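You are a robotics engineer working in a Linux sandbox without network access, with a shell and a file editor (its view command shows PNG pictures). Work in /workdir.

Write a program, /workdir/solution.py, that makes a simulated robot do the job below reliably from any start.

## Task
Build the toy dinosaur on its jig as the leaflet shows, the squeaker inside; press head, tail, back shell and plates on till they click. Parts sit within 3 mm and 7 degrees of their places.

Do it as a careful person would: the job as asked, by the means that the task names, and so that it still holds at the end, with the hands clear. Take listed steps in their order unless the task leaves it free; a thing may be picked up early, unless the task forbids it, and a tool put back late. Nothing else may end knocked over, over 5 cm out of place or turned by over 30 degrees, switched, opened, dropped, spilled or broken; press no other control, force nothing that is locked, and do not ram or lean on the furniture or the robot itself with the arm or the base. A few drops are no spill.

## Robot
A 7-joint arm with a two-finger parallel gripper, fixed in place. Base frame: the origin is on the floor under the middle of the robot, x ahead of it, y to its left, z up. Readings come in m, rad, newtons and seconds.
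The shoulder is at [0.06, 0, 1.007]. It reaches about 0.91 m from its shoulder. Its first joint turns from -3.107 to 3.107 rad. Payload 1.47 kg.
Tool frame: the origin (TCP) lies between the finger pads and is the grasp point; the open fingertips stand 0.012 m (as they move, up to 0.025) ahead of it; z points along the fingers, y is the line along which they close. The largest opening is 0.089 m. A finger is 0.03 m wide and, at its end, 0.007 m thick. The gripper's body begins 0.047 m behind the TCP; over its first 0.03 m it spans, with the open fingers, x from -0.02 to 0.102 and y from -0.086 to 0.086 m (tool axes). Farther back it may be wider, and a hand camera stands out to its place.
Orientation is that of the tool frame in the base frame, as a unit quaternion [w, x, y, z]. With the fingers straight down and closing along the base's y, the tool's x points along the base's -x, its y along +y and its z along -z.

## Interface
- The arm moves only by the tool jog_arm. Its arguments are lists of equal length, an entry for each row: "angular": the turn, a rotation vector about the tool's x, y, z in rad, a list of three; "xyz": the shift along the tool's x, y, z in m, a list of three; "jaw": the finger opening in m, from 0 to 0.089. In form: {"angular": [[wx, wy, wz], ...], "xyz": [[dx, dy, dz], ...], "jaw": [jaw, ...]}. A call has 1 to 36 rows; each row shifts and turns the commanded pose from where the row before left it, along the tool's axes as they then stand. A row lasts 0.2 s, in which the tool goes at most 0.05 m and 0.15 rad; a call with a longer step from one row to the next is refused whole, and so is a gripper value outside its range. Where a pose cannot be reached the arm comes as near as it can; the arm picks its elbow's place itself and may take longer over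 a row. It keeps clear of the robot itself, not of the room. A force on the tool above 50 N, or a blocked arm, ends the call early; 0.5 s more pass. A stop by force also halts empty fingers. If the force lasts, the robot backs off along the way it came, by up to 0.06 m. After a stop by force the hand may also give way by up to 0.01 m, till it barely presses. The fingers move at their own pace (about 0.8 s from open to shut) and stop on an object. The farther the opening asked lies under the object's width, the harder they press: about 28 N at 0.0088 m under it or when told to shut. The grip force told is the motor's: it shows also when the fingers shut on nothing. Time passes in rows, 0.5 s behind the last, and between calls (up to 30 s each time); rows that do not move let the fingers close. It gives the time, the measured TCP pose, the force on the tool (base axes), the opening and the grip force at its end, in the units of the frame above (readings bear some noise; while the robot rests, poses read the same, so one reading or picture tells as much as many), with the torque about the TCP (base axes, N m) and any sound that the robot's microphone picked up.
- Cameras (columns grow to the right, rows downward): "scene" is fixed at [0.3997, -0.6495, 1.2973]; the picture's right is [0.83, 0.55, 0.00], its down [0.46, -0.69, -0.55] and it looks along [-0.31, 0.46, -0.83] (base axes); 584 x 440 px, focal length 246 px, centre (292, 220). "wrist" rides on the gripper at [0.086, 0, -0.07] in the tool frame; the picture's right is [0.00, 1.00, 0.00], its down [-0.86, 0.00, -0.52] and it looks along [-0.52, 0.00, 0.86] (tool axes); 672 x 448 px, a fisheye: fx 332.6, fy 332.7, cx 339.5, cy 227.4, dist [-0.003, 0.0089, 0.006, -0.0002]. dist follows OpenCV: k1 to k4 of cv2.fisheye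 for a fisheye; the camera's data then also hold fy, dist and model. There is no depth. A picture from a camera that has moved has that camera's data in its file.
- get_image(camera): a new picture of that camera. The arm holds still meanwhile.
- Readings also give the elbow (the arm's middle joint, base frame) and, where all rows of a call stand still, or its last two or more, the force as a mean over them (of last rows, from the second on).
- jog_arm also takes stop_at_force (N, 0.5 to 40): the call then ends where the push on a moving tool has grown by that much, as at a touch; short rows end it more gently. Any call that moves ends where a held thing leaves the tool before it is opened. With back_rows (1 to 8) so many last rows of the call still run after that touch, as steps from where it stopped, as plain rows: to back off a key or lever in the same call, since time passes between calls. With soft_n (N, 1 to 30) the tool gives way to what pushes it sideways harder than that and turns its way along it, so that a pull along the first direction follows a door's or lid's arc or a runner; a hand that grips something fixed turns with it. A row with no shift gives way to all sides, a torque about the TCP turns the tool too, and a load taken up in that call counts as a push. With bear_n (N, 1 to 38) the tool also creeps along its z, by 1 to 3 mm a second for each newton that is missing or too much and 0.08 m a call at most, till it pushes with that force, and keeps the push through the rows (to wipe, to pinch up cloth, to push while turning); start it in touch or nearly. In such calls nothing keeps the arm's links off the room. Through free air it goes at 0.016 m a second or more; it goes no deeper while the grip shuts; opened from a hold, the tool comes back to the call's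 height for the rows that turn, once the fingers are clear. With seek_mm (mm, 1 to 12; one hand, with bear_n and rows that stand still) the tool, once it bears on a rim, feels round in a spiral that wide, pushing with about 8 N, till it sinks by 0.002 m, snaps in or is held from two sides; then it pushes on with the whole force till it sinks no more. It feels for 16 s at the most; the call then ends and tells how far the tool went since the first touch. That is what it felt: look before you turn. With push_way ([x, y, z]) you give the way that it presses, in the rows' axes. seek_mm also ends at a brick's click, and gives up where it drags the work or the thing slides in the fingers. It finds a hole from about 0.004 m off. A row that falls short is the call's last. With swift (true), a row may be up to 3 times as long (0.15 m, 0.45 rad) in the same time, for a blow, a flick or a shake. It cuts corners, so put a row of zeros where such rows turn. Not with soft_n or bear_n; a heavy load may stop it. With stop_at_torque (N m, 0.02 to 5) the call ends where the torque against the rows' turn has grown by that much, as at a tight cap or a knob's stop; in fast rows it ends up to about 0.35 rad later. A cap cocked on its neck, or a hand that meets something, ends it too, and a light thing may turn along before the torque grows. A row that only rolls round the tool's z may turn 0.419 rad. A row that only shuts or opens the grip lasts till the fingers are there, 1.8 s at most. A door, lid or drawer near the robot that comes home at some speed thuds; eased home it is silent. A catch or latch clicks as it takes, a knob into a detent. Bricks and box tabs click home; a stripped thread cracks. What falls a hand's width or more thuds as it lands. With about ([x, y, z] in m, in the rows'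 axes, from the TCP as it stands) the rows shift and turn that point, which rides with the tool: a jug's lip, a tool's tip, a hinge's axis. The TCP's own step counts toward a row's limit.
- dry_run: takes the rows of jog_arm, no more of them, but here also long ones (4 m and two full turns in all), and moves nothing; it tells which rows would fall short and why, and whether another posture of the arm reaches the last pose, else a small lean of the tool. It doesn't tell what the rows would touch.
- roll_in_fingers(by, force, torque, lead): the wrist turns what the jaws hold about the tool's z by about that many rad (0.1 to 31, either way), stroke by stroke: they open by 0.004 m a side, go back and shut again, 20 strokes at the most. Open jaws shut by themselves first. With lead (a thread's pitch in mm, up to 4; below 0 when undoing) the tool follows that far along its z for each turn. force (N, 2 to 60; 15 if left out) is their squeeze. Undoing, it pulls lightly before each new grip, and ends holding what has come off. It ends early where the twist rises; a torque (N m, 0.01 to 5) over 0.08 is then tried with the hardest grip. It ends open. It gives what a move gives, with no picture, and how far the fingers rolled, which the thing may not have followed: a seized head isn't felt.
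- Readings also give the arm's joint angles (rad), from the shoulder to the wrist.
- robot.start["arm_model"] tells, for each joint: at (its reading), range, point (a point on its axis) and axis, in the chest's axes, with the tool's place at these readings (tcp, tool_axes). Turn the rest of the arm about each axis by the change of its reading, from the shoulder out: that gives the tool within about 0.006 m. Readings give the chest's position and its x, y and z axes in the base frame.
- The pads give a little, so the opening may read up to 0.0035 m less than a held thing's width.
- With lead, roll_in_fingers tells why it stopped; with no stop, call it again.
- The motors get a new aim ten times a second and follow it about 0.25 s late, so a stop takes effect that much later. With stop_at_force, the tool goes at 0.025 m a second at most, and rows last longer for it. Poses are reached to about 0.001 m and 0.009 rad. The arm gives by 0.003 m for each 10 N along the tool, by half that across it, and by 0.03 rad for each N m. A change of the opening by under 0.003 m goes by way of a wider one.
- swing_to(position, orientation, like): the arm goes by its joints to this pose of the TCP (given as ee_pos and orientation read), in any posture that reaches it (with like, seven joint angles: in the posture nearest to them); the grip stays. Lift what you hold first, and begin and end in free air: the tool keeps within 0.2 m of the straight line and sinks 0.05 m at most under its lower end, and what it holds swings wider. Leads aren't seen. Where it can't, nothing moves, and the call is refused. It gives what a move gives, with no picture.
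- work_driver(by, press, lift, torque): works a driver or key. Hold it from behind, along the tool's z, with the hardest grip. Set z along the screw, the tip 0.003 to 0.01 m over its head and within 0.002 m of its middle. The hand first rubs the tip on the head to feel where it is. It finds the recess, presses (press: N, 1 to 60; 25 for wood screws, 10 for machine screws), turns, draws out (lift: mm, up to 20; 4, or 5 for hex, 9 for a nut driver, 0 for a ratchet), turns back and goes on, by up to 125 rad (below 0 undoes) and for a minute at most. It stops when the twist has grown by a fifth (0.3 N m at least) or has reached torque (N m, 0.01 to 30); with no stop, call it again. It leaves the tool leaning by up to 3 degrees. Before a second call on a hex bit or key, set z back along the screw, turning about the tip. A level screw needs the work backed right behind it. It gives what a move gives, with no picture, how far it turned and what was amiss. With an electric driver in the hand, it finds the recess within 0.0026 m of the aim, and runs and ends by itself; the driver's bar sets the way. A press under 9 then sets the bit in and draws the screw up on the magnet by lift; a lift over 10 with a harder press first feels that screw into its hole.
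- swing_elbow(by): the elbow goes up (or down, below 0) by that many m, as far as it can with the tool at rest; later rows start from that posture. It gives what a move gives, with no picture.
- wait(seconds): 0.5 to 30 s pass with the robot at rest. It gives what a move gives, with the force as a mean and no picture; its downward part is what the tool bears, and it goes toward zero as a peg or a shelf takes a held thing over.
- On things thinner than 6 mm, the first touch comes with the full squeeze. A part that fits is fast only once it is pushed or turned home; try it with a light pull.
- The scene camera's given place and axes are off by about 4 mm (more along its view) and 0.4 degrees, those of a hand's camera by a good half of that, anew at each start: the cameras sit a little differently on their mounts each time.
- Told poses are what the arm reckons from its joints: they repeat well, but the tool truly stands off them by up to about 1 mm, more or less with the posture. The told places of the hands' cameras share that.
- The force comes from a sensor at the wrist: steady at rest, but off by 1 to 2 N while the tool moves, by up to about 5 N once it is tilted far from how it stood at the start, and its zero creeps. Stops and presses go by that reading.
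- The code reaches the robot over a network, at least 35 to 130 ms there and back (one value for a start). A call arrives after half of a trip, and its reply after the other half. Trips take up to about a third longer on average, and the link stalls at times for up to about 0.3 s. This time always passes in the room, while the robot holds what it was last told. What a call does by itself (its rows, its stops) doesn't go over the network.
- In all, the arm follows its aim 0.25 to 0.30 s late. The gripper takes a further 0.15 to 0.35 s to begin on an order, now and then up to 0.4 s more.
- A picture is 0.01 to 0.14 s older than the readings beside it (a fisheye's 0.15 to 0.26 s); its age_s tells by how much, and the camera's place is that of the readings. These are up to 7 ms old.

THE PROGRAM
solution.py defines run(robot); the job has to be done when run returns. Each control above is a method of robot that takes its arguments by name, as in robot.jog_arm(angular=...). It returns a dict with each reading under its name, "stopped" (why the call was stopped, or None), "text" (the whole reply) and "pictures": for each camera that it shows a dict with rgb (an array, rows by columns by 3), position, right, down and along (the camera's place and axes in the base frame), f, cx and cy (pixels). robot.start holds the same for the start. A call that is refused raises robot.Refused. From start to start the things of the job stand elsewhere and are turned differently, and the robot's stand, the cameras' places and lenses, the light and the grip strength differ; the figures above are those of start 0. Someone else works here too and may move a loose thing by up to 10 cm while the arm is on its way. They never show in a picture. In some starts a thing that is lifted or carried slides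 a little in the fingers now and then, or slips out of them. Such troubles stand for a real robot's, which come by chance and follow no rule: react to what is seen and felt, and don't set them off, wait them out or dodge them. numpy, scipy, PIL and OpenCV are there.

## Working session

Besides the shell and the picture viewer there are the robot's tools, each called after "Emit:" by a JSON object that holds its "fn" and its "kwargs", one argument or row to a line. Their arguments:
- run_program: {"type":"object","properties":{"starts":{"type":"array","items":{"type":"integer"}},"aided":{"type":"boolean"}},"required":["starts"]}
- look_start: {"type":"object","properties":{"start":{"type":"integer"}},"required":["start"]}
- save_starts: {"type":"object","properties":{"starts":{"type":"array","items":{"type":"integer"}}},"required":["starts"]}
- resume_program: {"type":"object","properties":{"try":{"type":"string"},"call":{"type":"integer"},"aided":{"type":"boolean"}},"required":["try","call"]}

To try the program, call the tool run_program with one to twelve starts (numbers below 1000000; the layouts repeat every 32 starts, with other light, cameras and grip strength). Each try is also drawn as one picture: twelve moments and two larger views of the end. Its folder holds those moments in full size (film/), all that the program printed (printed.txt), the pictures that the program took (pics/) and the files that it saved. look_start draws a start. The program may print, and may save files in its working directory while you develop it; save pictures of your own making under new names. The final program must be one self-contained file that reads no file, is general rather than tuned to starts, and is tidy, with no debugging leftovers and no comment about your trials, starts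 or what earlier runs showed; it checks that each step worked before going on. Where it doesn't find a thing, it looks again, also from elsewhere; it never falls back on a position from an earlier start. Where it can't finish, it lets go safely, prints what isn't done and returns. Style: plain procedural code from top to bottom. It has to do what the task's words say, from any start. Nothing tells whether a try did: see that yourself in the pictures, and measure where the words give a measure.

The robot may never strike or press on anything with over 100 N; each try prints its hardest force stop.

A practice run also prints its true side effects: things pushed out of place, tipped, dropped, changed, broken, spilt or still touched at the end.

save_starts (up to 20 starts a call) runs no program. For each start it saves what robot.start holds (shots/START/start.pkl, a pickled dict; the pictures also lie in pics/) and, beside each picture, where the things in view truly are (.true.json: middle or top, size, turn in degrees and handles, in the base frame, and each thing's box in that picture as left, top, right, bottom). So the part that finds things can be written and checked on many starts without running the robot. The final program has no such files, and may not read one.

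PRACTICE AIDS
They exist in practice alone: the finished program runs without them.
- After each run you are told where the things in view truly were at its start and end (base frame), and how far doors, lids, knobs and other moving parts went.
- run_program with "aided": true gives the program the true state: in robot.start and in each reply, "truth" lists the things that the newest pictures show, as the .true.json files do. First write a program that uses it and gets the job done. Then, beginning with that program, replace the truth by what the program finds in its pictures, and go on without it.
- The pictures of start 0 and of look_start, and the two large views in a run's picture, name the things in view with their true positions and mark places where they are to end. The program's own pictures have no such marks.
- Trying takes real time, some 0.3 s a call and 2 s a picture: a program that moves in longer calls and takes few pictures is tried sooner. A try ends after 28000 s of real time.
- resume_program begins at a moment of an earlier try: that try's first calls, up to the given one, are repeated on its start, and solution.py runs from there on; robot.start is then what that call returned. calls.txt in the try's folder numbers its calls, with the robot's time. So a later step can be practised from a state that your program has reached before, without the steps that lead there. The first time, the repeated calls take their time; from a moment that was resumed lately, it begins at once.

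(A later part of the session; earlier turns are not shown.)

Emit:
{"fn": "run_program", "kwargs": {
  "starts": [44,45,46,47,48,49,50,51,52,53,54,55],
  "aided": true
}}

```text
start 44: the program ran to its end; ended at 19 s after 17 calls; force stops 0; side effects: none; picture: runs/017_start44/film.png
truly, at the start (base frame, m): figure jig middle [0.46, -0.145, 0.75], turned -90.0 degrees; cream belly shell middle [0.313, 0.175, 0.759], turned 78.0 degrees; dinosaur leg middle [0.544, -0.316, 0.76], turned -120.0 degrees; dinosaur leg middle [0.337, -0.137, 0.754], turned -136.0 degrees; dinosaur leg middle [0.603, -0.276, 0.754], turned -61.0 degrees; dinosaur leg middle [0.416, -0.412, 0.76], turned -79.0 degrees; black squeaker middle [0.636, -0.399, 0.752], turned 87.0 degrees; dinosaur head middle [0.321, -0.078, 0.755], turned 9.0 degrees; dinosaur tail middle [0.636, 0.15, 0.755], turned -102.0 degrees; teal back shell middle [0.486, 0.256, 0.765], turned -157.0 degrees; small red back plate middle [0.621, -0.211, 0.754], turned -127.0 degrees; medium red back plate middle [0.554, -0.259, 0.758], turned -92.0 degrees; large red back plate middle [0.518, -0.405, 0.769], turned -90.0 degrees; medium red back plate middle [0.474, -0.46, 0.764], turned 38.0 degrees; small red back plate middle [0.501, -0.588, 0.754], turned 142.0 degrees; tray of dinosaur shells middle [0.472, 0.154, 0.747], turned -88.0 degrees
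truly, at the end (base frame, m): figure jig middle [0.46, -0.145, 0.75], turned -90.0 degrees; cream belly shell middle [0.313, 0.175, 0.759], turned 78.0 degrees; dinosaur leg middle [0.544, -0.316, 0.76], turned -120.0 degrees; dinosaur leg middle [0.337, -0.137, 0.754], turned -136.0 degrees; dinosaur leg middle [0.603, -0.276, 0.754], turned -61.0 degrees; dinosaur leg middle [0.416, -0.412, 0.76], turned -79.0 degrees; black squeaker middle [0.636, -0.399, 0.752], turned 87.0 degrees; dinosaur head middle [0.321, -0.078, 0.755], turned 9.0 degrees; dinosaur tail middle [0.636, 0.15, 0.755], turned -102.0 degrees; teal back shell middle [0.486, 0.256, 0.765], turned -157.0 degrees; small red back plate middle [0.621, -0.211, 0.754], turned -127.0 degrees; medium red back plate middle [0.554, -0.259, 0.758], turned -92.0 degrees; large red back plate middle [0.518, -0.405, 0.769], turned -90.0 degrees; medium red back plate middle [0.474, -0.46, 0.764], turned 38.0 degrees; small red back plate middle [0.501, -0.588, 0.754], turned 142.0 degrees; white parts board middle [0.46, -0.405, 0.749], turned -90.0 degrees
table [ 0.67 -0.15  0.74] 0.0 [0.42 0.6 ] [-1.07 -0.69 -0.01  2.56 -0.01  0.57  0.  ]
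17 []

start 45: the program ran to its end; ended at 19 s after 17 calls; force stops 0; side effects: none; picture: runs/017_start45/film.png
truly, at the start (base frame, m): figure jig middle [0.485, 0.182, 0.75], turned 41.0 degrees; cream belly shell middle [0.393, 0.291, 0.762], turned 80.0 degrees; dinosaur leg middle [0.577, 0.079, 0.757], turned -26.0 degrees; dinosaur leg middle [0.767, 0.01, 0.76], turned 109.0 degrees; dinosaur leg middle [0.635, 0.312, 0.754], turned 33.0 degrees; dinosaur leg middle [0.645, 0.23, 0.754], turned 45.0 degrees; black squeaker middle [0.828, 0.118, 0.752], turned -176.0 degrees; dinosaur head middle [0.37, 0.431, 0.759], turned 72.0 degrees; dinosaur tail middle [0.215, 0.371, 0.755], turned -128.0 degrees; teal back shell middle [0.559, 0.451, 0.761], turned 139.0 degrees; small red back plate middle [0.777, 0.27, 0.754], turned 108.0 degrees; medium red back plate middle [0.573, 0.297, 0.758], turned -76.0 degrees; large red back plate middle [0.759, 0.115, 0.769], turned -45.0 degrees; medium red back plate middle [0.566, 0.038, 0.758], turned 2.0 degrees; small red back plate middle [0.826, -0.027, 0.754], turned 40.0 degrees; white parts board middle [0.718, 0.074, 0.749], turned -45.0 degrees
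truly, at the end (base frame, m): figure jig middle [0.485, 0.182, 0.75], turned 41.0 degrees; cream belly shell middle [0.393, 0.291, 0.762], turned 80.0 degrees; dinosaur leg middle [0.577, 0.079, 0.757], turned -26.0 degrees; dinosaur leg middle [0.767, 0.01, 0.76], turned 109.0 degrees; dinosaur leg middle [0.635, 0.312, 0.754], turned 33.0 degrees; dinosaur leg middle [0.645, 0.23, 0.754], turned 45.0 degrees; black squeaker middle [0.828, 0.118, 0.752], turned -176.0 degrees; dinosaur head middle [0.37, 0.431, 0.759], turned 72.0 degrees; dinosaur tail middle [0.215, 0.371, 0.755], turned -128.0 degrees; teal back shell middle [0.559, 0.451, 0.761], turned 139.0 degrees; small red back plate middle [0.777, 0.27, 0.754], turned 108.0 degrees; medium red back plate middle [0.573, 0.297, 0.758], turned -76.0 degrees; large red back plate middle [0.759, 0.115, 0.769], turned -45.0 degrees; medium red back plate middle [0.566, 0.038, 0.758], turned 2.0 degrees; small red back plate middle [0.826, -0.027, 0.754], turned 40.0 degrees; tray of dinosaur shells middle [0.329, 0.463, 0.747], turned -45.0 degrees
table [0.67 0.4  0.74] 44.6102409362793 [0.41 0.59] [ 1.26 -0.7   0.02  2.57  0.03  0.57 -0.02]
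17 []

start 46: the program ran to its end; ended at 21 s after 17 calls; force stops 0; side effects: none; picture: runs/017_start46/film.png
truly, at the start (base frame, m): figure jig middle [0.46, -0.095, 0.75], turned -90.0 degrees; cream belly shell middle [0.388, 0.124, 0.763], turned 12.0 degrees; dinosaur leg middle [0.364, -0.15, 0.754], turned -127.0 degrees; dinosaur leg middle [0.533, -0.237, 0.754], turned -155.0 degrees; dinosaur leg middle [0.581, -0.028, 0.754], turned 65.0 degrees; dinosaur leg middle [0.602, -0.242, 0.754], turned -45.0 degrees; black squeaker middle [0.479, -0.233, 0.752], turned -85.0 degrees; dinosaur head middle [0.301, 0.248, 0.755], turned 70.0 degrees; dinosaur tail middle [0.642, 0.258, 0.755], turned 131.0 degrees; teal back shell middle [0.457, 0.288, 0.766], turned -111.0 degrees; small red back plate middle [0.485, -0.326, 0.76], turned -109.0 degrees; medium red back plate middle [0.585, -0.437, 0.758], turned -24.0 degrees; large red back plate middle [0.518, -0.355, 0.769], turned -90.0 degrees; medium red back plate middle [0.581, -0.538, 0.758], turned -80.0 degrees; small red back plate middle [0.469, -0.395, 0.76], turned -143.0 degrees; white parts board middle [0.46, -0.355, 0.749], turned -90.0 degrees
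truly, at the end (base frame, m): figure jig middle [0.46, -0.095, 0.75], turned -90.0 degrees; cream belly shell middle [0.388, 0.124, 0.763], turned 12.0 degrees; dinosaur leg middle [0.364, -0.15, 0.754], turned -127.0 degrees; dinosaur leg middle [0.533, -0.237, 0.754], turned -155.0 degrees; dinosaur leg middle [0.581, -0.028, 0.754], turned 65.0 degrees; dinosaur leg middle [0.602, -0.242, 0.754], turned -45.0 degrees; black squeaker middle [0.479, -0.233, 0.752], turned -85.0 degrees; dinosaur head middle [0.301, 0.248, 0.755], turned 70.0 degrees; dinosaur tail middle [0.642, 0.258, 0.755], turned 131.0 degrees; teal back shell middle [0.457, 0.288, 0.766], turned -111.0 degrees; small red back plate middle [0.485, -0.326, 0.76], turned -109.0 degrees; medium red back plate middle [0.585, -0.437, 0.758], turned -24.0 degrees; large red back plate middle [0.518, -0.355, 0.769], turned -90.0 degrees; medium red back plate middle [0.581, -0.538, 0.758], turned -80.0 degrees; small red back plate middle [0.469, -0.395, 0.76], turned -143.0 degrees; tray of dinosaur shells middle [0.46, 0.195, 0.747], turned -90.0 degrees
table [ 0.67 -0.09  0.74] 0.0 [0.42 0.59] [ 0.62 -0.69  0.01  2.56  0.01  0.58 -0.01]
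17 []

start 47: the program ran to its end; ended at 18 s after 17 calls; force stops 0; side effects: none; picture: runs/017_start47/film.png
truly, at the start (base frame, m): figure jig middle [0.415, 0.23, 0.75], turned 96.0 degrees; cream belly shell middle [0.113, 0.514, 0.762], turned -113.0 degrees; dinosaur leg middle [0.674, 0.349, 0.754], turned -151.0 degrees; dinosaur leg middle [0.609, 0.231, 0.754], turned 119.0 degrees; dinosaur leg middle [0.539, 0.31, 0.754], turned -162.0 degrees; dinosaur leg middle [0.776, 0.193, 0.754], turned -58.0 degrees; black squeaker middle [0.718, 0.011, 0.758], turned -132.0 degrees; dinosaur head middle [0.58, 0.413, 0.755], turned 144.0 degrees; dinosaur tail middle [0.493, 0.499, 0.755], turned 165.0 degrees; teal back shell middle [0.257, 0.582, 0.765], turned -51.0 degrees; medium red back plate middle [0.727, 0.299, 0.758], turned 49.0 degrees; large red back plate middle [0.723, 0.15, 0.769], turned -45.0 degrees; medium red back plate middle [0.557, 0.033, 0.758], turned 170.0 degrees; small red back plate middle [0.677, 0.088, 0.76], turned 174.0 degrees; white parts board middle [0.682, 0.109, 0.749], turned -45.0 degrees
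truly, at the end (base frame, m): figure jig middle [0.415, 0.23, 0.75], turned 96.0 degrees; cream belly shell middle [0.113, 0.514, 0.762], turned -113.0 degrees; dinosaur leg middle [0.674, 0.349, 0.754], turned -151.0 degrees; dinosaur leg middle [0.609, 0.231, 0.754], turned 119.0 degrees; dinosaur leg middle [0.539, 0.31, 0.754], turned -162.0 degrees; dinosaur leg middle [0.776, 0.193, 0.754], turned -58.0 degrees; black squeaker middle [0.718, 0.011, 0.758], turned -132.0 degrees; dinosaur head middle [0.58, 0.413, 0.755], turned 144.0 degrees; dinosaur tail middle [0.493, 0.499, 0.755], turned 165.0 degrees; teal back shell middle [0.257, 0.582, 0.765], turned -51.0 degrees; small red back plate middle [0.704, 0.226, 0.747], turned -170.0 degrees; medium red back plate middle [0.727, 0.299, 0.758], turned 49.0 degrees; large red back plate middle [0.723, 0.15, 0.769], turned -45.0 degrees; medium red back plate middle [0.557, 0.033, 0.758], turned 170.0 degrees; small red back plate middle [0.677, 0.088, 0.76], turned 174.0 degrees; tray of dinosaur shells middle [0.269, 0.507, 0.747], turned -48.0 degrees
table [0.64 0.44 0.74] 45.206844329833984 [0.42 0.6 ] [ 1.19 -0.69  0.02  2.56  0.03  0.58 -0.02]
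17 []

start 48: the program ran to its end; ended at 19 s after 17 calls; force stops 0; side effects: none; picture: runs/017_start48/film.png
truly, at the start (base frame, m): figure jig middle [0.455, -0.08, 0.75], turned 3.0 degrees; cream belly shell middle [0.592, 0.097, 0.759], turned 88.0 degrees; dinosaur leg middle [0.567, -0.342, 0.754], turned -26.0 degrees; dinosaur leg middle [0.47, -0.273, 0.76], turned -116.0 degrees; dinosaur leg middle [0.404, 0.044, 0.754], turned 29.0 degrees; dinosaur leg middle [0.583, -0.591, 0.754], turned -166.0 degrees; black squeaker middle [0.629, -0.201, 0.752], turned -106.0 degrees; dinosaur head middle [0.315, 0.177, 0.755], turned 152.0 degrees; dinosaur tail middle [0.331, 0.311, 0.755], turned 83.0 degrees; teal back shell middle [0.463, 0.326, 0.765], turned 28.0 degrees; small red back plate middle [0.637, -0.347, 0.754], turned -155.0 degrees; medium red back plate middle [0.54, -0.252, 0.764], turned -27.0 degrees; large red back plate middle [0.518, -0.305, 0.769], turned -90.0 degrees; medium red back plate middle [0.401, -0.509, 0.758], turned -77.0 degrees; small red back plate middle [0.47, -0.369, 0.76], turned -161.0 degrees; tray of dinosaur shells middle [0.46, 0.245, 0.747], turned -90.0 degrees
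truly, at the end (base frame, m): figure jig middle [0.455, -0.08, 0.75], turned 3.0 degrees; cream belly shell middle [0.592, 0.097, 0.759], turned 88.0 degrees; dinosaur leg middle [0.567, -0.342, 0.754], turned -26.0 degrees; dinosaur leg middle [0.47, -0.273, 0.76], turned -116.0 degrees; dinosaur leg middle [0.404, 0.044, 0.754], turned 29.0 degrees; dinosaur leg middle [0.583, -0.591, 0.754], turned -166.0 degrees; black squeaker middle [0.629, -0.201, 0.752], turned -106.0 degrees; dinosaur head middle [0.315, 0.177, 0.755], turned 152.0 degrees; dinosaur tail middle [0.331, 0.311, 0.755], turned 83.0 degrees; teal back shell middle [0.463, 0.326, 0.765], turned 28.0 degrees; small red back plate middle [0.637, -0.347, 0.754], turned -155.0 degrees; medium red back plate middle [0.54, -0.252, 0.764], turned -27.0 degrees; large red back plate middle [0.518, -0.305, 0.769], turned -90.0 degrees; medium red back plate middle [0.401, -0.509, 0.758], turned -77.0 degrees; small red back plate middle [0.47, -0.369, 0.76], turned -161.0 degrees; white parts board middle [0.46, -0.305, 0.749], turned -90.0 degrees
table [ 0.66 -0.04  0.74] -1.4033418597069752e-14 [0.41 0.6 ] [-0.78 -0.69 -0.01  2.56 -0.02  0.57  0.01]
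17 []

start 49: the program ran to its end; ended at 20 s after 17 calls; force stops 0; side effects: none; picture: runs/017_start49/film.png
truly, at the start (base frame, m): figure jig middle [0.494, -0.148, 0.75], turned -93.0 degrees; cream belly shell middle [0.353, 0.222, 0.763], turned -5.0 degrees; dinosaur leg middle [0.319, -0.437, 0.754], turned 164.0 degrees; dinosaur leg middle [0.617, -0.423, 0.754], turned 164.0 degrees; dinosaur leg middle [0.345, -0.244, 0.754], turned 115.0 degrees; dinosaur leg middle [0.4, -0.257, 0.754], turned -155.0 degrees; black squeaker middle [0.578, -0.472, 0.752], turned -53.0 degrees; dinosaur head middle [0.392, 0.053, 0.759], turned 76.0 degrees; dinosaur tail middle [0.381, -0.107, 0.755], turned 80.0 degrees; teal back shell middle [0.505, 0.19, 0.765], turned -93.0 degrees; small red back plate middle [0.358, -0.354, 0.747], turned 141.0 degrees; medium red back plate middle [0.646, -0.336, 0.758], turned 85.0 degrees; large red back plate middle [0.518, -0.405, 0.769], turned -90.0 degrees; medium red back plate middle [0.632, -0.473, 0.758], turned -138.0 degrees; small red back plate middle [0.511, -0.591, 0.754], turned -47.0 degrees; white parts board middle [0.46, -0.405, 0.749], turned -90.0 degrees
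truly, at the end (base frame, m): figure jig middle [0.494, -0.148, 0.75], turned -93.0 degrees; cream belly shell middle [0.353, 0.222, 0.763], turned -5.0 degrees; dinosaur leg middle [0.319, -0.437, 0.754], turned 164.0 degrees; dinosaur leg middle [0.617, -0.423, 0.754], turned 164.0 degrees; dinosaur leg middle [0.345, -0.244, 0.754], turned 115.0 degrees; dinosaur leg middle [0.4, -0.257, 0.754], turned -155.0 degrees; black squeaker middle [0.578, -0.472, 0.752], turned -53.0 degrees; dinosaur head middle [0.392, 0.053, 0.759], turned 76.0 degrees; dinosaur tail middle [0.381, -0.107, 0.755], turned 80.0 degrees; teal back shell middle [0.505, 0.19, 0.765], turned -93.0 degrees; medium red back plate middle [0.646, -0.336, 0.758], turned 85.0 degrees; large red back plate middle [0.518, -0.405, 0.769], turned -90.0 degrees; medium red back plate middle [0.632, -0.473, 0.758], turned -138.0 degrees; small red back plate middle [0.511, -0.591, 0.754], turned -47.0 degrees; tray of dinosaur shells middle [0.452, 0.15, 0.747], turned -90.0 degrees
table [ 0.66 -0.17  0.74] -1.4033418597069752e-14 [0.42 0.57] [ 0.57 -0.69  0.01  2.56  0.02  0.58 -0.01]
18 [{'name': 'dinosaur leaflet', 'centre': [0.809, -0.128, 0.873], 'size': [0.42, 0.193, 0.265], 'yaw': -99.0, 'tilt': 0, 'foot_top_z': [0.74, 1.005]}]

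start 50: the program ran to its end; ended at 18 s after 17 calls; force stops 0; side effects: none; picture: runs/017_start50/film.png
truly, at the start (base frame, m): figure jig middle [0.448, 0.079, 0.75], turned 3.0 degrees; cream belly shell middle [0.297, 0.378, 0.762], turned -118.0 degrees; dinosaur leg middle [0.289, 0.022, 0.754], turned -151.0 degrees; dinosaur leg middle [0.581, -0.38, 0.754], turned 41.0 degrees; dinosaur leg middle [0.299, 0.104, 0.754], turned 97.0 degrees; dinosaur leg middle [0.268, -0.176, 0.754], turned 167.0 degrees; black squeaker middle [0.351, -0.042, 0.752], turned 139.0 degrees; dinosaur head middle [0.47, 0.411, 0.759], turned 55.0 degrees; dinosaur tail middle [0.252, 0.246, 0.755], turned 59.0 degrees; teal back shell middle [0.658, 0.45, 0.761], turned 124.0 degrees; small red back plate middle [0.48, -0.09, 0.745], turned 33.0 degrees; medium red back plate middle [0.637, -0.239, 0.758], turned -98.0 degrees; large red back plate middle [0.468, -0.205, 0.769], turned -90.0 degrees; medium red back plate middle [0.513, -0.292, 0.745], turned 119.0 degrees; small red back plate middle [0.538, -0.411, 0.754], turned 103.0 degrees; white parts board middle [0.41, -0.205, 0.749], turned -90.0 degrees
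truly, at the end (base frame, m): figure jig middle [0.448, 0.079, 0.75], turned 3.0 degrees; cream belly shell middle [0.297, 0.378, 0.762], turned -118.0 degrees; dinosaur leg middle [0.289, 0.022, 0.754], turned -151.0 degrees; dinosaur leg middle [0.581, -0.38, 0.754], turned 41.0 degrees; dinosaur leg middle [0.299, 0.104, 0.754], turned 97.0 degrees; dinosaur leg middle [0.268, -0.176, 0.754], turned 167.0 degrees; black squeaker middle [0.351, -0.042, 0.752], turned 139.0 degrees; dinosaur head middle [0.47, 0.411, 0.759], turned 55.0 degrees; dinosaur tail middle [0.252, 0.246, 0.755], turned 59.0 degrees; teal back shell middle [0.658, 0.45, 0.761], turned 124.0 degrees; medium red back plate middle [0.637, -0.239, 0.758], turned -98.0 degrees; large red back plate middle [0.468, -0.205, 0.769], turned -90.0 degrees; medium red back plate middle [0.513, -0.292, 0.745], turned 119.0 degrees; small red back plate middle [0.538, -0.411, 0.754], turned 103.0 degrees; tray of dinosaur shells middle [0.41, 0.345, 0.747], turned -90.0 degrees
table [0.62 0.05 0.74] -1.4033418597069752e-14 [0.42 0.6 ] [ 0.73 -0.69  0.    2.56 -0.    0.58  0.  ]
18 [{'name': 'dinosaur leaflet', 'centre': [0.741, 0.09, 0.873], 'size': [0.42, 0.193, 0.265], 'yaw': -92.0, 'tilt': 0, 'foot_top_z': [0.74, 1.005]}]

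start 51: the program ran to its end; ended at 20 s after 17 calls; force stops 0; side effects: none; picture: runs/017_start51/film.png
truly, at the start (base frame, m): figure jig middle [0.46, -0.095, 0.75], turned -90.0 degrees; cream belly shell middle [0.406, 0.188, 0.763], turned -90.0 degrees; dinosaur leg middle [0.498, -0.598, 0.754], turned -70.0 degrees; dinosaur leg middle [0.483, -0.502, 0.754], turned 145.0 degrees; dinosaur leg middle [0.641, -0.247, 0.754], turned -108.0 degrees; dinosaur leg middle [0.645, -0.508, 0.754], turned -91.0 degrees; black squeaker middle [0.575, -0.043, 0.752], turned -131.0 degrees; dinosaur head middle [0.342, -0.169, 0.755], turned 46.0 degrees; dinosaur tail middle [0.398, 0.29, 0.759], turned -174.0 degrees; teal back shell middle [0.501, 0.257, 0.765], turned -92.0 degrees; small red back plate middle [0.487, -0.238, 0.754], turned 135.0 degrees; medium red back plate middle [0.638, -0.172, 0.758], turned 161.0 degrees; large red back plate middle [0.518, -0.355, 0.769], turned -90.0 degrees; medium red back plate middle [0.538, -0.527, 0.758], turned -88.0 degrees; small red back plate middle [0.593, -0.5, 0.754], turned -122.0 degrees; white parts board middle [0.46, -0.355, 0.749], turned -90.0 degrees
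truly, at the end (base frame, m): figure jig middle [0.46, -0.095, 0.75], turned -90.0 degrees; cream belly shell middle [0.406, 0.188, 0.763], turned -90.0 degrees; dinosaur leg middle [0.498, -0.598, 0.754], turned -70.0 degrees; dinosaur leg middle [0.483, -0.502, 0.754], turned 145.0 degrees; dinosaur leg middle [0.641, -0.247, 0.754], turned -108.0 degrees; dinosaur leg middle [0.645, -0.508, 0.754], turned -91.0 degrees; black squeaker middle [0.575, -0.043, 0.752], turned -131.0 degrees; dinosaur head middle [0.342, -0.169, 0.755], turned 46.0 degrees; dinosaur tail middle [0.398, 0.29, 0.759], turned -174.0 degrees; teal back shell middle [0.501, 0.257, 0.765], turned -92.0 degrees; medium red back plate middle [0.638, -0.172, 0.758], turned 161.0 degrees; large red back plate middle [0.518, -0.355, 0.769], turned -90.0 degrees; medium red back plate middle [0.538, -0.527, 0.758], turned -88.0 degrees; small red back plate middle [0.593, -0.5, 0.754], turned -122.0 degrees; tray of dinosaur shells middle [0.46, 0.192, 0.747], turned -89.0 degrees
table [ 0.67 -0.09  0.74] 0.0 [0.42 0.59] [ 0.69 -0.69  0.02  2.56  0.01  0.58 -0.01]
18 [{'name': 'dinosaur leaflet', 'centre': [0.776, -0.109, 0.873], 'size': [0.42, 0.193, 0.265], 'yaw': -91.0, 'tilt': 0, 'foot_top_z': [0.74, 1.005]}]

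start 52: the program ran to its end; ended at 20 s after 17 calls; force stops 0; side effects: none; picture: runs/017_start52/film.png
truly, at the start (base frame, m): figure jig middle [0.524, -0.099, 0.75], turned 78.0 degrees; cream belly shell middle [0.615, 0.11, 0.759], turned 83.0 degrees; dinosaur leg middle [0.633, -0.515, 0.754], turned -84.0 degrees; dinosaur leg middle [0.675, -0.337, 0.754], turned 177.0 degrees; dinosaur leg middle [0.394, -0.398, 0.76], turned 163.0 degrees; dinosaur leg middle [0.573, -0.405, 0.754], turned 143.0 degrees; black squeaker middle [0.342, -0.115, 0.752], turned -73.0 degrees; dinosaur head middle [0.321, -0.045, 0.755], turned -176.0 degrees; dinosaur tail middle [0.303, 0.178, 0.755], turned -138.0 degrees; teal back shell middle [0.631, 0.294, 0.761], turned -92.0 degrees; small red back plate middle [0.447, -0.229, 0.754], turned 60.0 degrees; medium red back plate middle [0.411, -0.211, 0.758], turned -44.0 degrees; large red back plate middle [0.518, -0.355, 0.769], turned -90.0 degrees; medium red back plate middle [0.475, -0.399, 0.764], turned -44.0 degrees; small red back plate middle [0.657, -0.575, 0.754], turned -155.0 degrees; dinosaur leaflet middle [0.799, -0.051, 0.873], turned -99.0 degrees
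truly, at the end (base frame, m): figure jig middle [0.524, -0.099, 0.75], turned 78.0 degrees; cream belly shell middle [0.615, 0.11, 0.759], turned 83.0 degrees; dinosaur leg middle [0.633, -0.515, 0.754], turned -84.0 degrees; dinosaur leg middle [0.675, -0.337, 0.754], turned 177.0 degrees; dinosaur leg middle [0.394, -0.398, 0.76], turned 163.0 degrees; dinosaur leg middle [0.573, -0.405, 0.754], turned 143.0 degrees; black squeaker middle [0.342, -0.115, 0.752], turned -73.0 degrees; dinosaur head middle [0.321, -0.045, 0.755], turned -176.0 degrees; dinosaur tail middle [0.303, 0.178, 0.755], turned -138.0 degrees; teal back shell middle [0.631, 0.294, 0.761], turned -92.0 degrees; large red back plate middle [0.518, -0.355, 0.769], turned -90.0 degrees; medium red back plate middle [0.475, -0.399, 0.764], turned -44.0 degrees; small red back plate middle [0.657, -0.575, 0.754], turned -155.0 degrees; white parts board middle [0.46, -0.355, 0.749], turned -90.0 degrees
table [ 0.67 -0.09  0.74] 0.2908387780189514 [0.42 0.6 ] [-0.99 -0.69 -0.01  2.56 -0.02  0.58  0.02]
18 [{'name': 'dinosaur leaflet', 'centre': [0.799, -0.051, 0.873], 'size': [0.42, 0.193, 0.265], 'yaw': -99.0, 'tilt': 0, 'foot_top_z': [0.74, 1.005]}]

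start 53: the program ran to its end; ended at 19 s after 17 calls; force stops 0; side effects: none; picture: runs/017_start53/film.png
truly, at the start (base frame, m): figure jig middle [0.461, 0.177, 0.75], turned -118.0 degrees; cream belly shell middle [0.144, 0.416, 0.762], turned 41.0 degrees; dinosaur leg middle [0.561, 0.318, 0.754], turned 38.0 degrees; dinosaur leg middle [0.587, 0.066, 0.76], turned -17.0 degrees; dinosaur leg middle [0.758, 0.133, 0.754], turned 85.0 degrees; dinosaur leg middle [0.726, -0.112, 0.754], turned 55.0 degrees; black squeaker middle [0.695, 0.282, 0.752], turned -158.0 degrees; dinosaur head middle [0.499, 0.457, 0.755], turned -47.0 degrees; dinosaur tail middle [0.354, 0.337, 0.759], turned -46.0 degrees; teal back shell middle [0.253, 0.454, 0.765], turned 132.0 degrees; small red back plate middle [0.644, 0.043, 0.76], turned -165.0 degrees; medium red back plate middle [0.576, 0.129, 0.758], turned 137.0 degrees; large red back plate middle [0.723, 0.08, 0.769], turned -45.0 degrees; medium red back plate middle [0.922, 0.112, 0.758], turned -101.0 degrees; small red back plate middle [0.793, 0.077, 0.754], turned 143.0 degrees; tray of dinosaur shells middle [0.288, 0.414, 0.747], turned -48.0 degrees
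truly, at the end (base frame, m): figure jig middle [0.461, 0.177, 0.75], turned -118.0 degrees; cream belly shell middle [0.144, 0.416, 0.762], turned 41.0 degrees; dinosaur leg middle [0.561, 0.318, 0.754], turned 38.0 degrees; dinosaur leg middle [0.587, 0.066, 0.76], turned -17.0 degrees; dinosaur leg middle [0.758, 0.133, 0.754], turned 85.0 degrees; dinosaur leg middle [0.726, -0.112, 0.754], turned 55.0 degrees; black squeaker middle [0.695, 0.282, 0.752], turned -158.0 degrees; dinosaur head middle [0.499, 0.457, 0.755], turned -47.0 degrees; dinosaur tail middle [0.354, 0.337, 0.759], turned -46.0 degrees; teal back shell middle [0.253, 0.454, 0.765], turned 132.0 degrees; small red back plate middle [0.644, 0.043, 0.76], turned -165.0 degrees; medium red back plate middle [0.576, 0.129, 0.758], turned 137.0 degrees; large red back plate middle [0.723, 0.08, 0.769], turned -45.0 degrees; medium red back plate middle [0.922, 0.112, 0.758], turned -101.0 degrees; small red back plate middle [0.793, 0.077, 0.754], turned 143.0 degrees
table [0.65 0.38 0.74] 45.00000000000001 [0.43 0.61] [-0.28 -0.69 -0.01  2.56 -0.    0.57  0.  ]
17 []

start 54: the program ran to its end; ended at 20 s after 17 calls; force stops 0; side effects: none; picture: runs/017_start54/film.png
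truly, at the start (base frame, m): figure jig middle [0.369, -0.009, 0.75], turned -159.0 degrees; cream belly shell middle [0.418, 0.433, 0.763], turned 134.0 degrees; dinosaur leg middle [0.331, -0.199, 0.754], turned -74.0 degrees; dinosaur leg middle [0.688, -0.348, 0.754], turned 167.0 degrees; dinosaur leg middle [0.573, -0.344, 0.754], turned 59.0 degrees; dinosaur leg middle [0.318, -0.144, 0.754], turned 47.0 degrees; black squeaker middle [0.562, -0.067, 0.752], turned 120.0 degrees; dinosaur head middle [0.589, 0.009, 0.755], turned -4.0 degrees; dinosaur tail middle [0.307, 0.171, 0.755], turned -118.0 degrees; teal back shell middle [0.538, 0.355, 0.765], turned -87.0 degrees; small red back plate middle [0.612, -0.199, 0.754], turned -141.0 degrees; medium red back plate middle [0.476, -0.213, 0.764], turned -160.0 degrees; large red back plate middle [0.518, -0.305, 0.769], turned -90.0 degrees; medium red back plate middle [0.436, -0.398, 0.764], turned -69.0 degrees; small red back plate middle [0.456, -0.359, 0.76], turned -36.0 degrees; tray of dinosaur shells middle [0.503, 0.287, 0.747], turned -84.0 degrees
truly, at the end (base frame, m): figure jig middle [0.369, -0.009, 0.75], turned -159.0 degrees; cream belly shell middle [0.418, 0.433, 0.763], turned 134.0 degrees; dinosaur leg middle [0.331, -0.199, 0.754], turned -74.0 degrees; dinosaur leg middle [0.688, -0.348, 0.754], turned 167.0 degrees; dinosaur leg middle [0.573, -0.344, 0.754], turned 59.0 degrees; dinosaur leg middle [0.318, -0.144, 0.754], turned 47.0 degrees; black squeaker middle [0.562, -0.067, 0.752], turned 120.0 degrees; dinosaur head middle [0.589, 0.009, 0.755], turned -4.0 degrees; dinosaur tail middle [0.307, 0.171, 0.755], turned -118.0 degrees; teal back shell middle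 [0.538, 0.355, 0.765], turned -87.0 degrees; small red back plate middle [0.612, -0.199, 0.754], turned -141.0 degrees; medium red back plate middle [0.476, -0.213, 0.764], turned -160.0 degrees; large red back plate middle [0.518, -0.305, 0.769], turned -90.0 degrees; medium red back plate middle [0.436, -0.398, 0.764], turned -69.0 degrees; small red back plate middle [0.456, -0.359, 0.76], turned -36.0 degrees; white parts board middle [0.46, -0.305, 0.749], turned -90.0 degrees
table [ 0.68 -0.04  0.74] -1.4033418597069752e-14 [0.42 0.61] [-0.85 -0.69 -0.01  2.56 -0.02  0.58  0.01]
17 []

start 55: the program ran to its end; ended at 18 s after 17 calls; force stops 0; side effects: none; picture: runs/017_start55/film.png
truly, at the start (base frame, m): figure jig middle [0.421, -0.077, 0.75], turned -71.0 degrees; cream belly shell middle [0.335, 0.379, 0.761], turned 7.0 degrees; dinosaur leg middle [0.463, -0.254, 0.76], turned 127.0 degrees; dinosaur leg middle [0.455, -0.495, 0.754], turned 47.0 degrees; dinosaur leg middle [0.532, -0.558, 0.754], turned 135.0 degrees; dinosaur leg middle [0.34, -0.315, 0.754], turned -93.0 degrees; black squeaker middle [0.382, -0.403, 0.758], turned 162.0 degrees; dinosaur head middle [0.653, 0.241, 0.755], turned -57.0 degrees; dinosaur tail middle [0.409, 0.248, 0.759], turned 113.0 degrees; teal back shell middle [0.482, 0.296, 0.765], turned 100.0 degrees; small red back plate middle [0.601, -0.2, 0.754], turned 24.0 degrees; medium red back plate middle [0.566, -0.128, 0.758], turned -29.0 degrees; large red back plate middle [0.518, -0.305, 0.769], turned -90.0 degrees; medium red back plate middle [0.507, -0.501, 0.758], turned 52.0 degrees; small red back plate middle [0.704, -0.56, 0.754], turned 14.0 degrees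; tray of dinosaur shells middle [0.458, 0.298, 0.747], turned -87.0 degrees
truly, at the end (base frame, m): figure jig middle [0.421, -0.077, 0.75], turned -71.0 degrees; cream belly shell middle [0.335, 0.379, 0.761], turned 7.0 degrees; dinosaur leg middle [0.463, -0.254, 0.76], turned 127.0 degrees; dinosaur leg middle [0.455, -0.495, 0.754], turned 47.0 degrees; dinosaur leg middle [0.532, -0.558, 0.754], turned 135.0 degrees; dinosaur leg middle [0.34, -0.315, 0.754], turned -93.0 degrees; black squeaker middle [0.382, -0.403, 0.758], turned 162.0 degrees; dinosaur head middle [0.653, 0.241, 0.755], turned -57.0 degrees; dinosaur tail middle [0.409, 0.248, 0.759], turned 113.0 degrees; teal back shell middle [0.482, 0.296, 0.765], turned 100.0 degrees; small red back plate middle [0.601, -0.2, 0.754], turned 24.0 degrees; medium red back plate middle [0.566, -0.128, 0.758], turned -29.0 degrees; large red back plate middle [0.518, -0.305, 0.769], turned -90.0 degrees; medium red back plate middle [0.507, -0.501, 0.758], turned 52.0 degrees; small red back plate middle [0.704, -0.56, 0.754], turned 14.0 degrees; white parts board middle [0.46, -0.305, 0.749], turned -90.0 degrees
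table [ 0.67 -0.05  0.74] 0.0 [0.43 0.61] [-0.91 -0.69 -0.02  2.56 -0.02  0.58  0.01]
18 [{'name': 'dinosaur leaflet', 'centre': [0.765, -0.083, 0.873], 'size': [0.42, 0.193, 0.265], 'yaw': -82.0, 'tilt': 0, 'foot_top_z': [0.74, 1.005]}]
```

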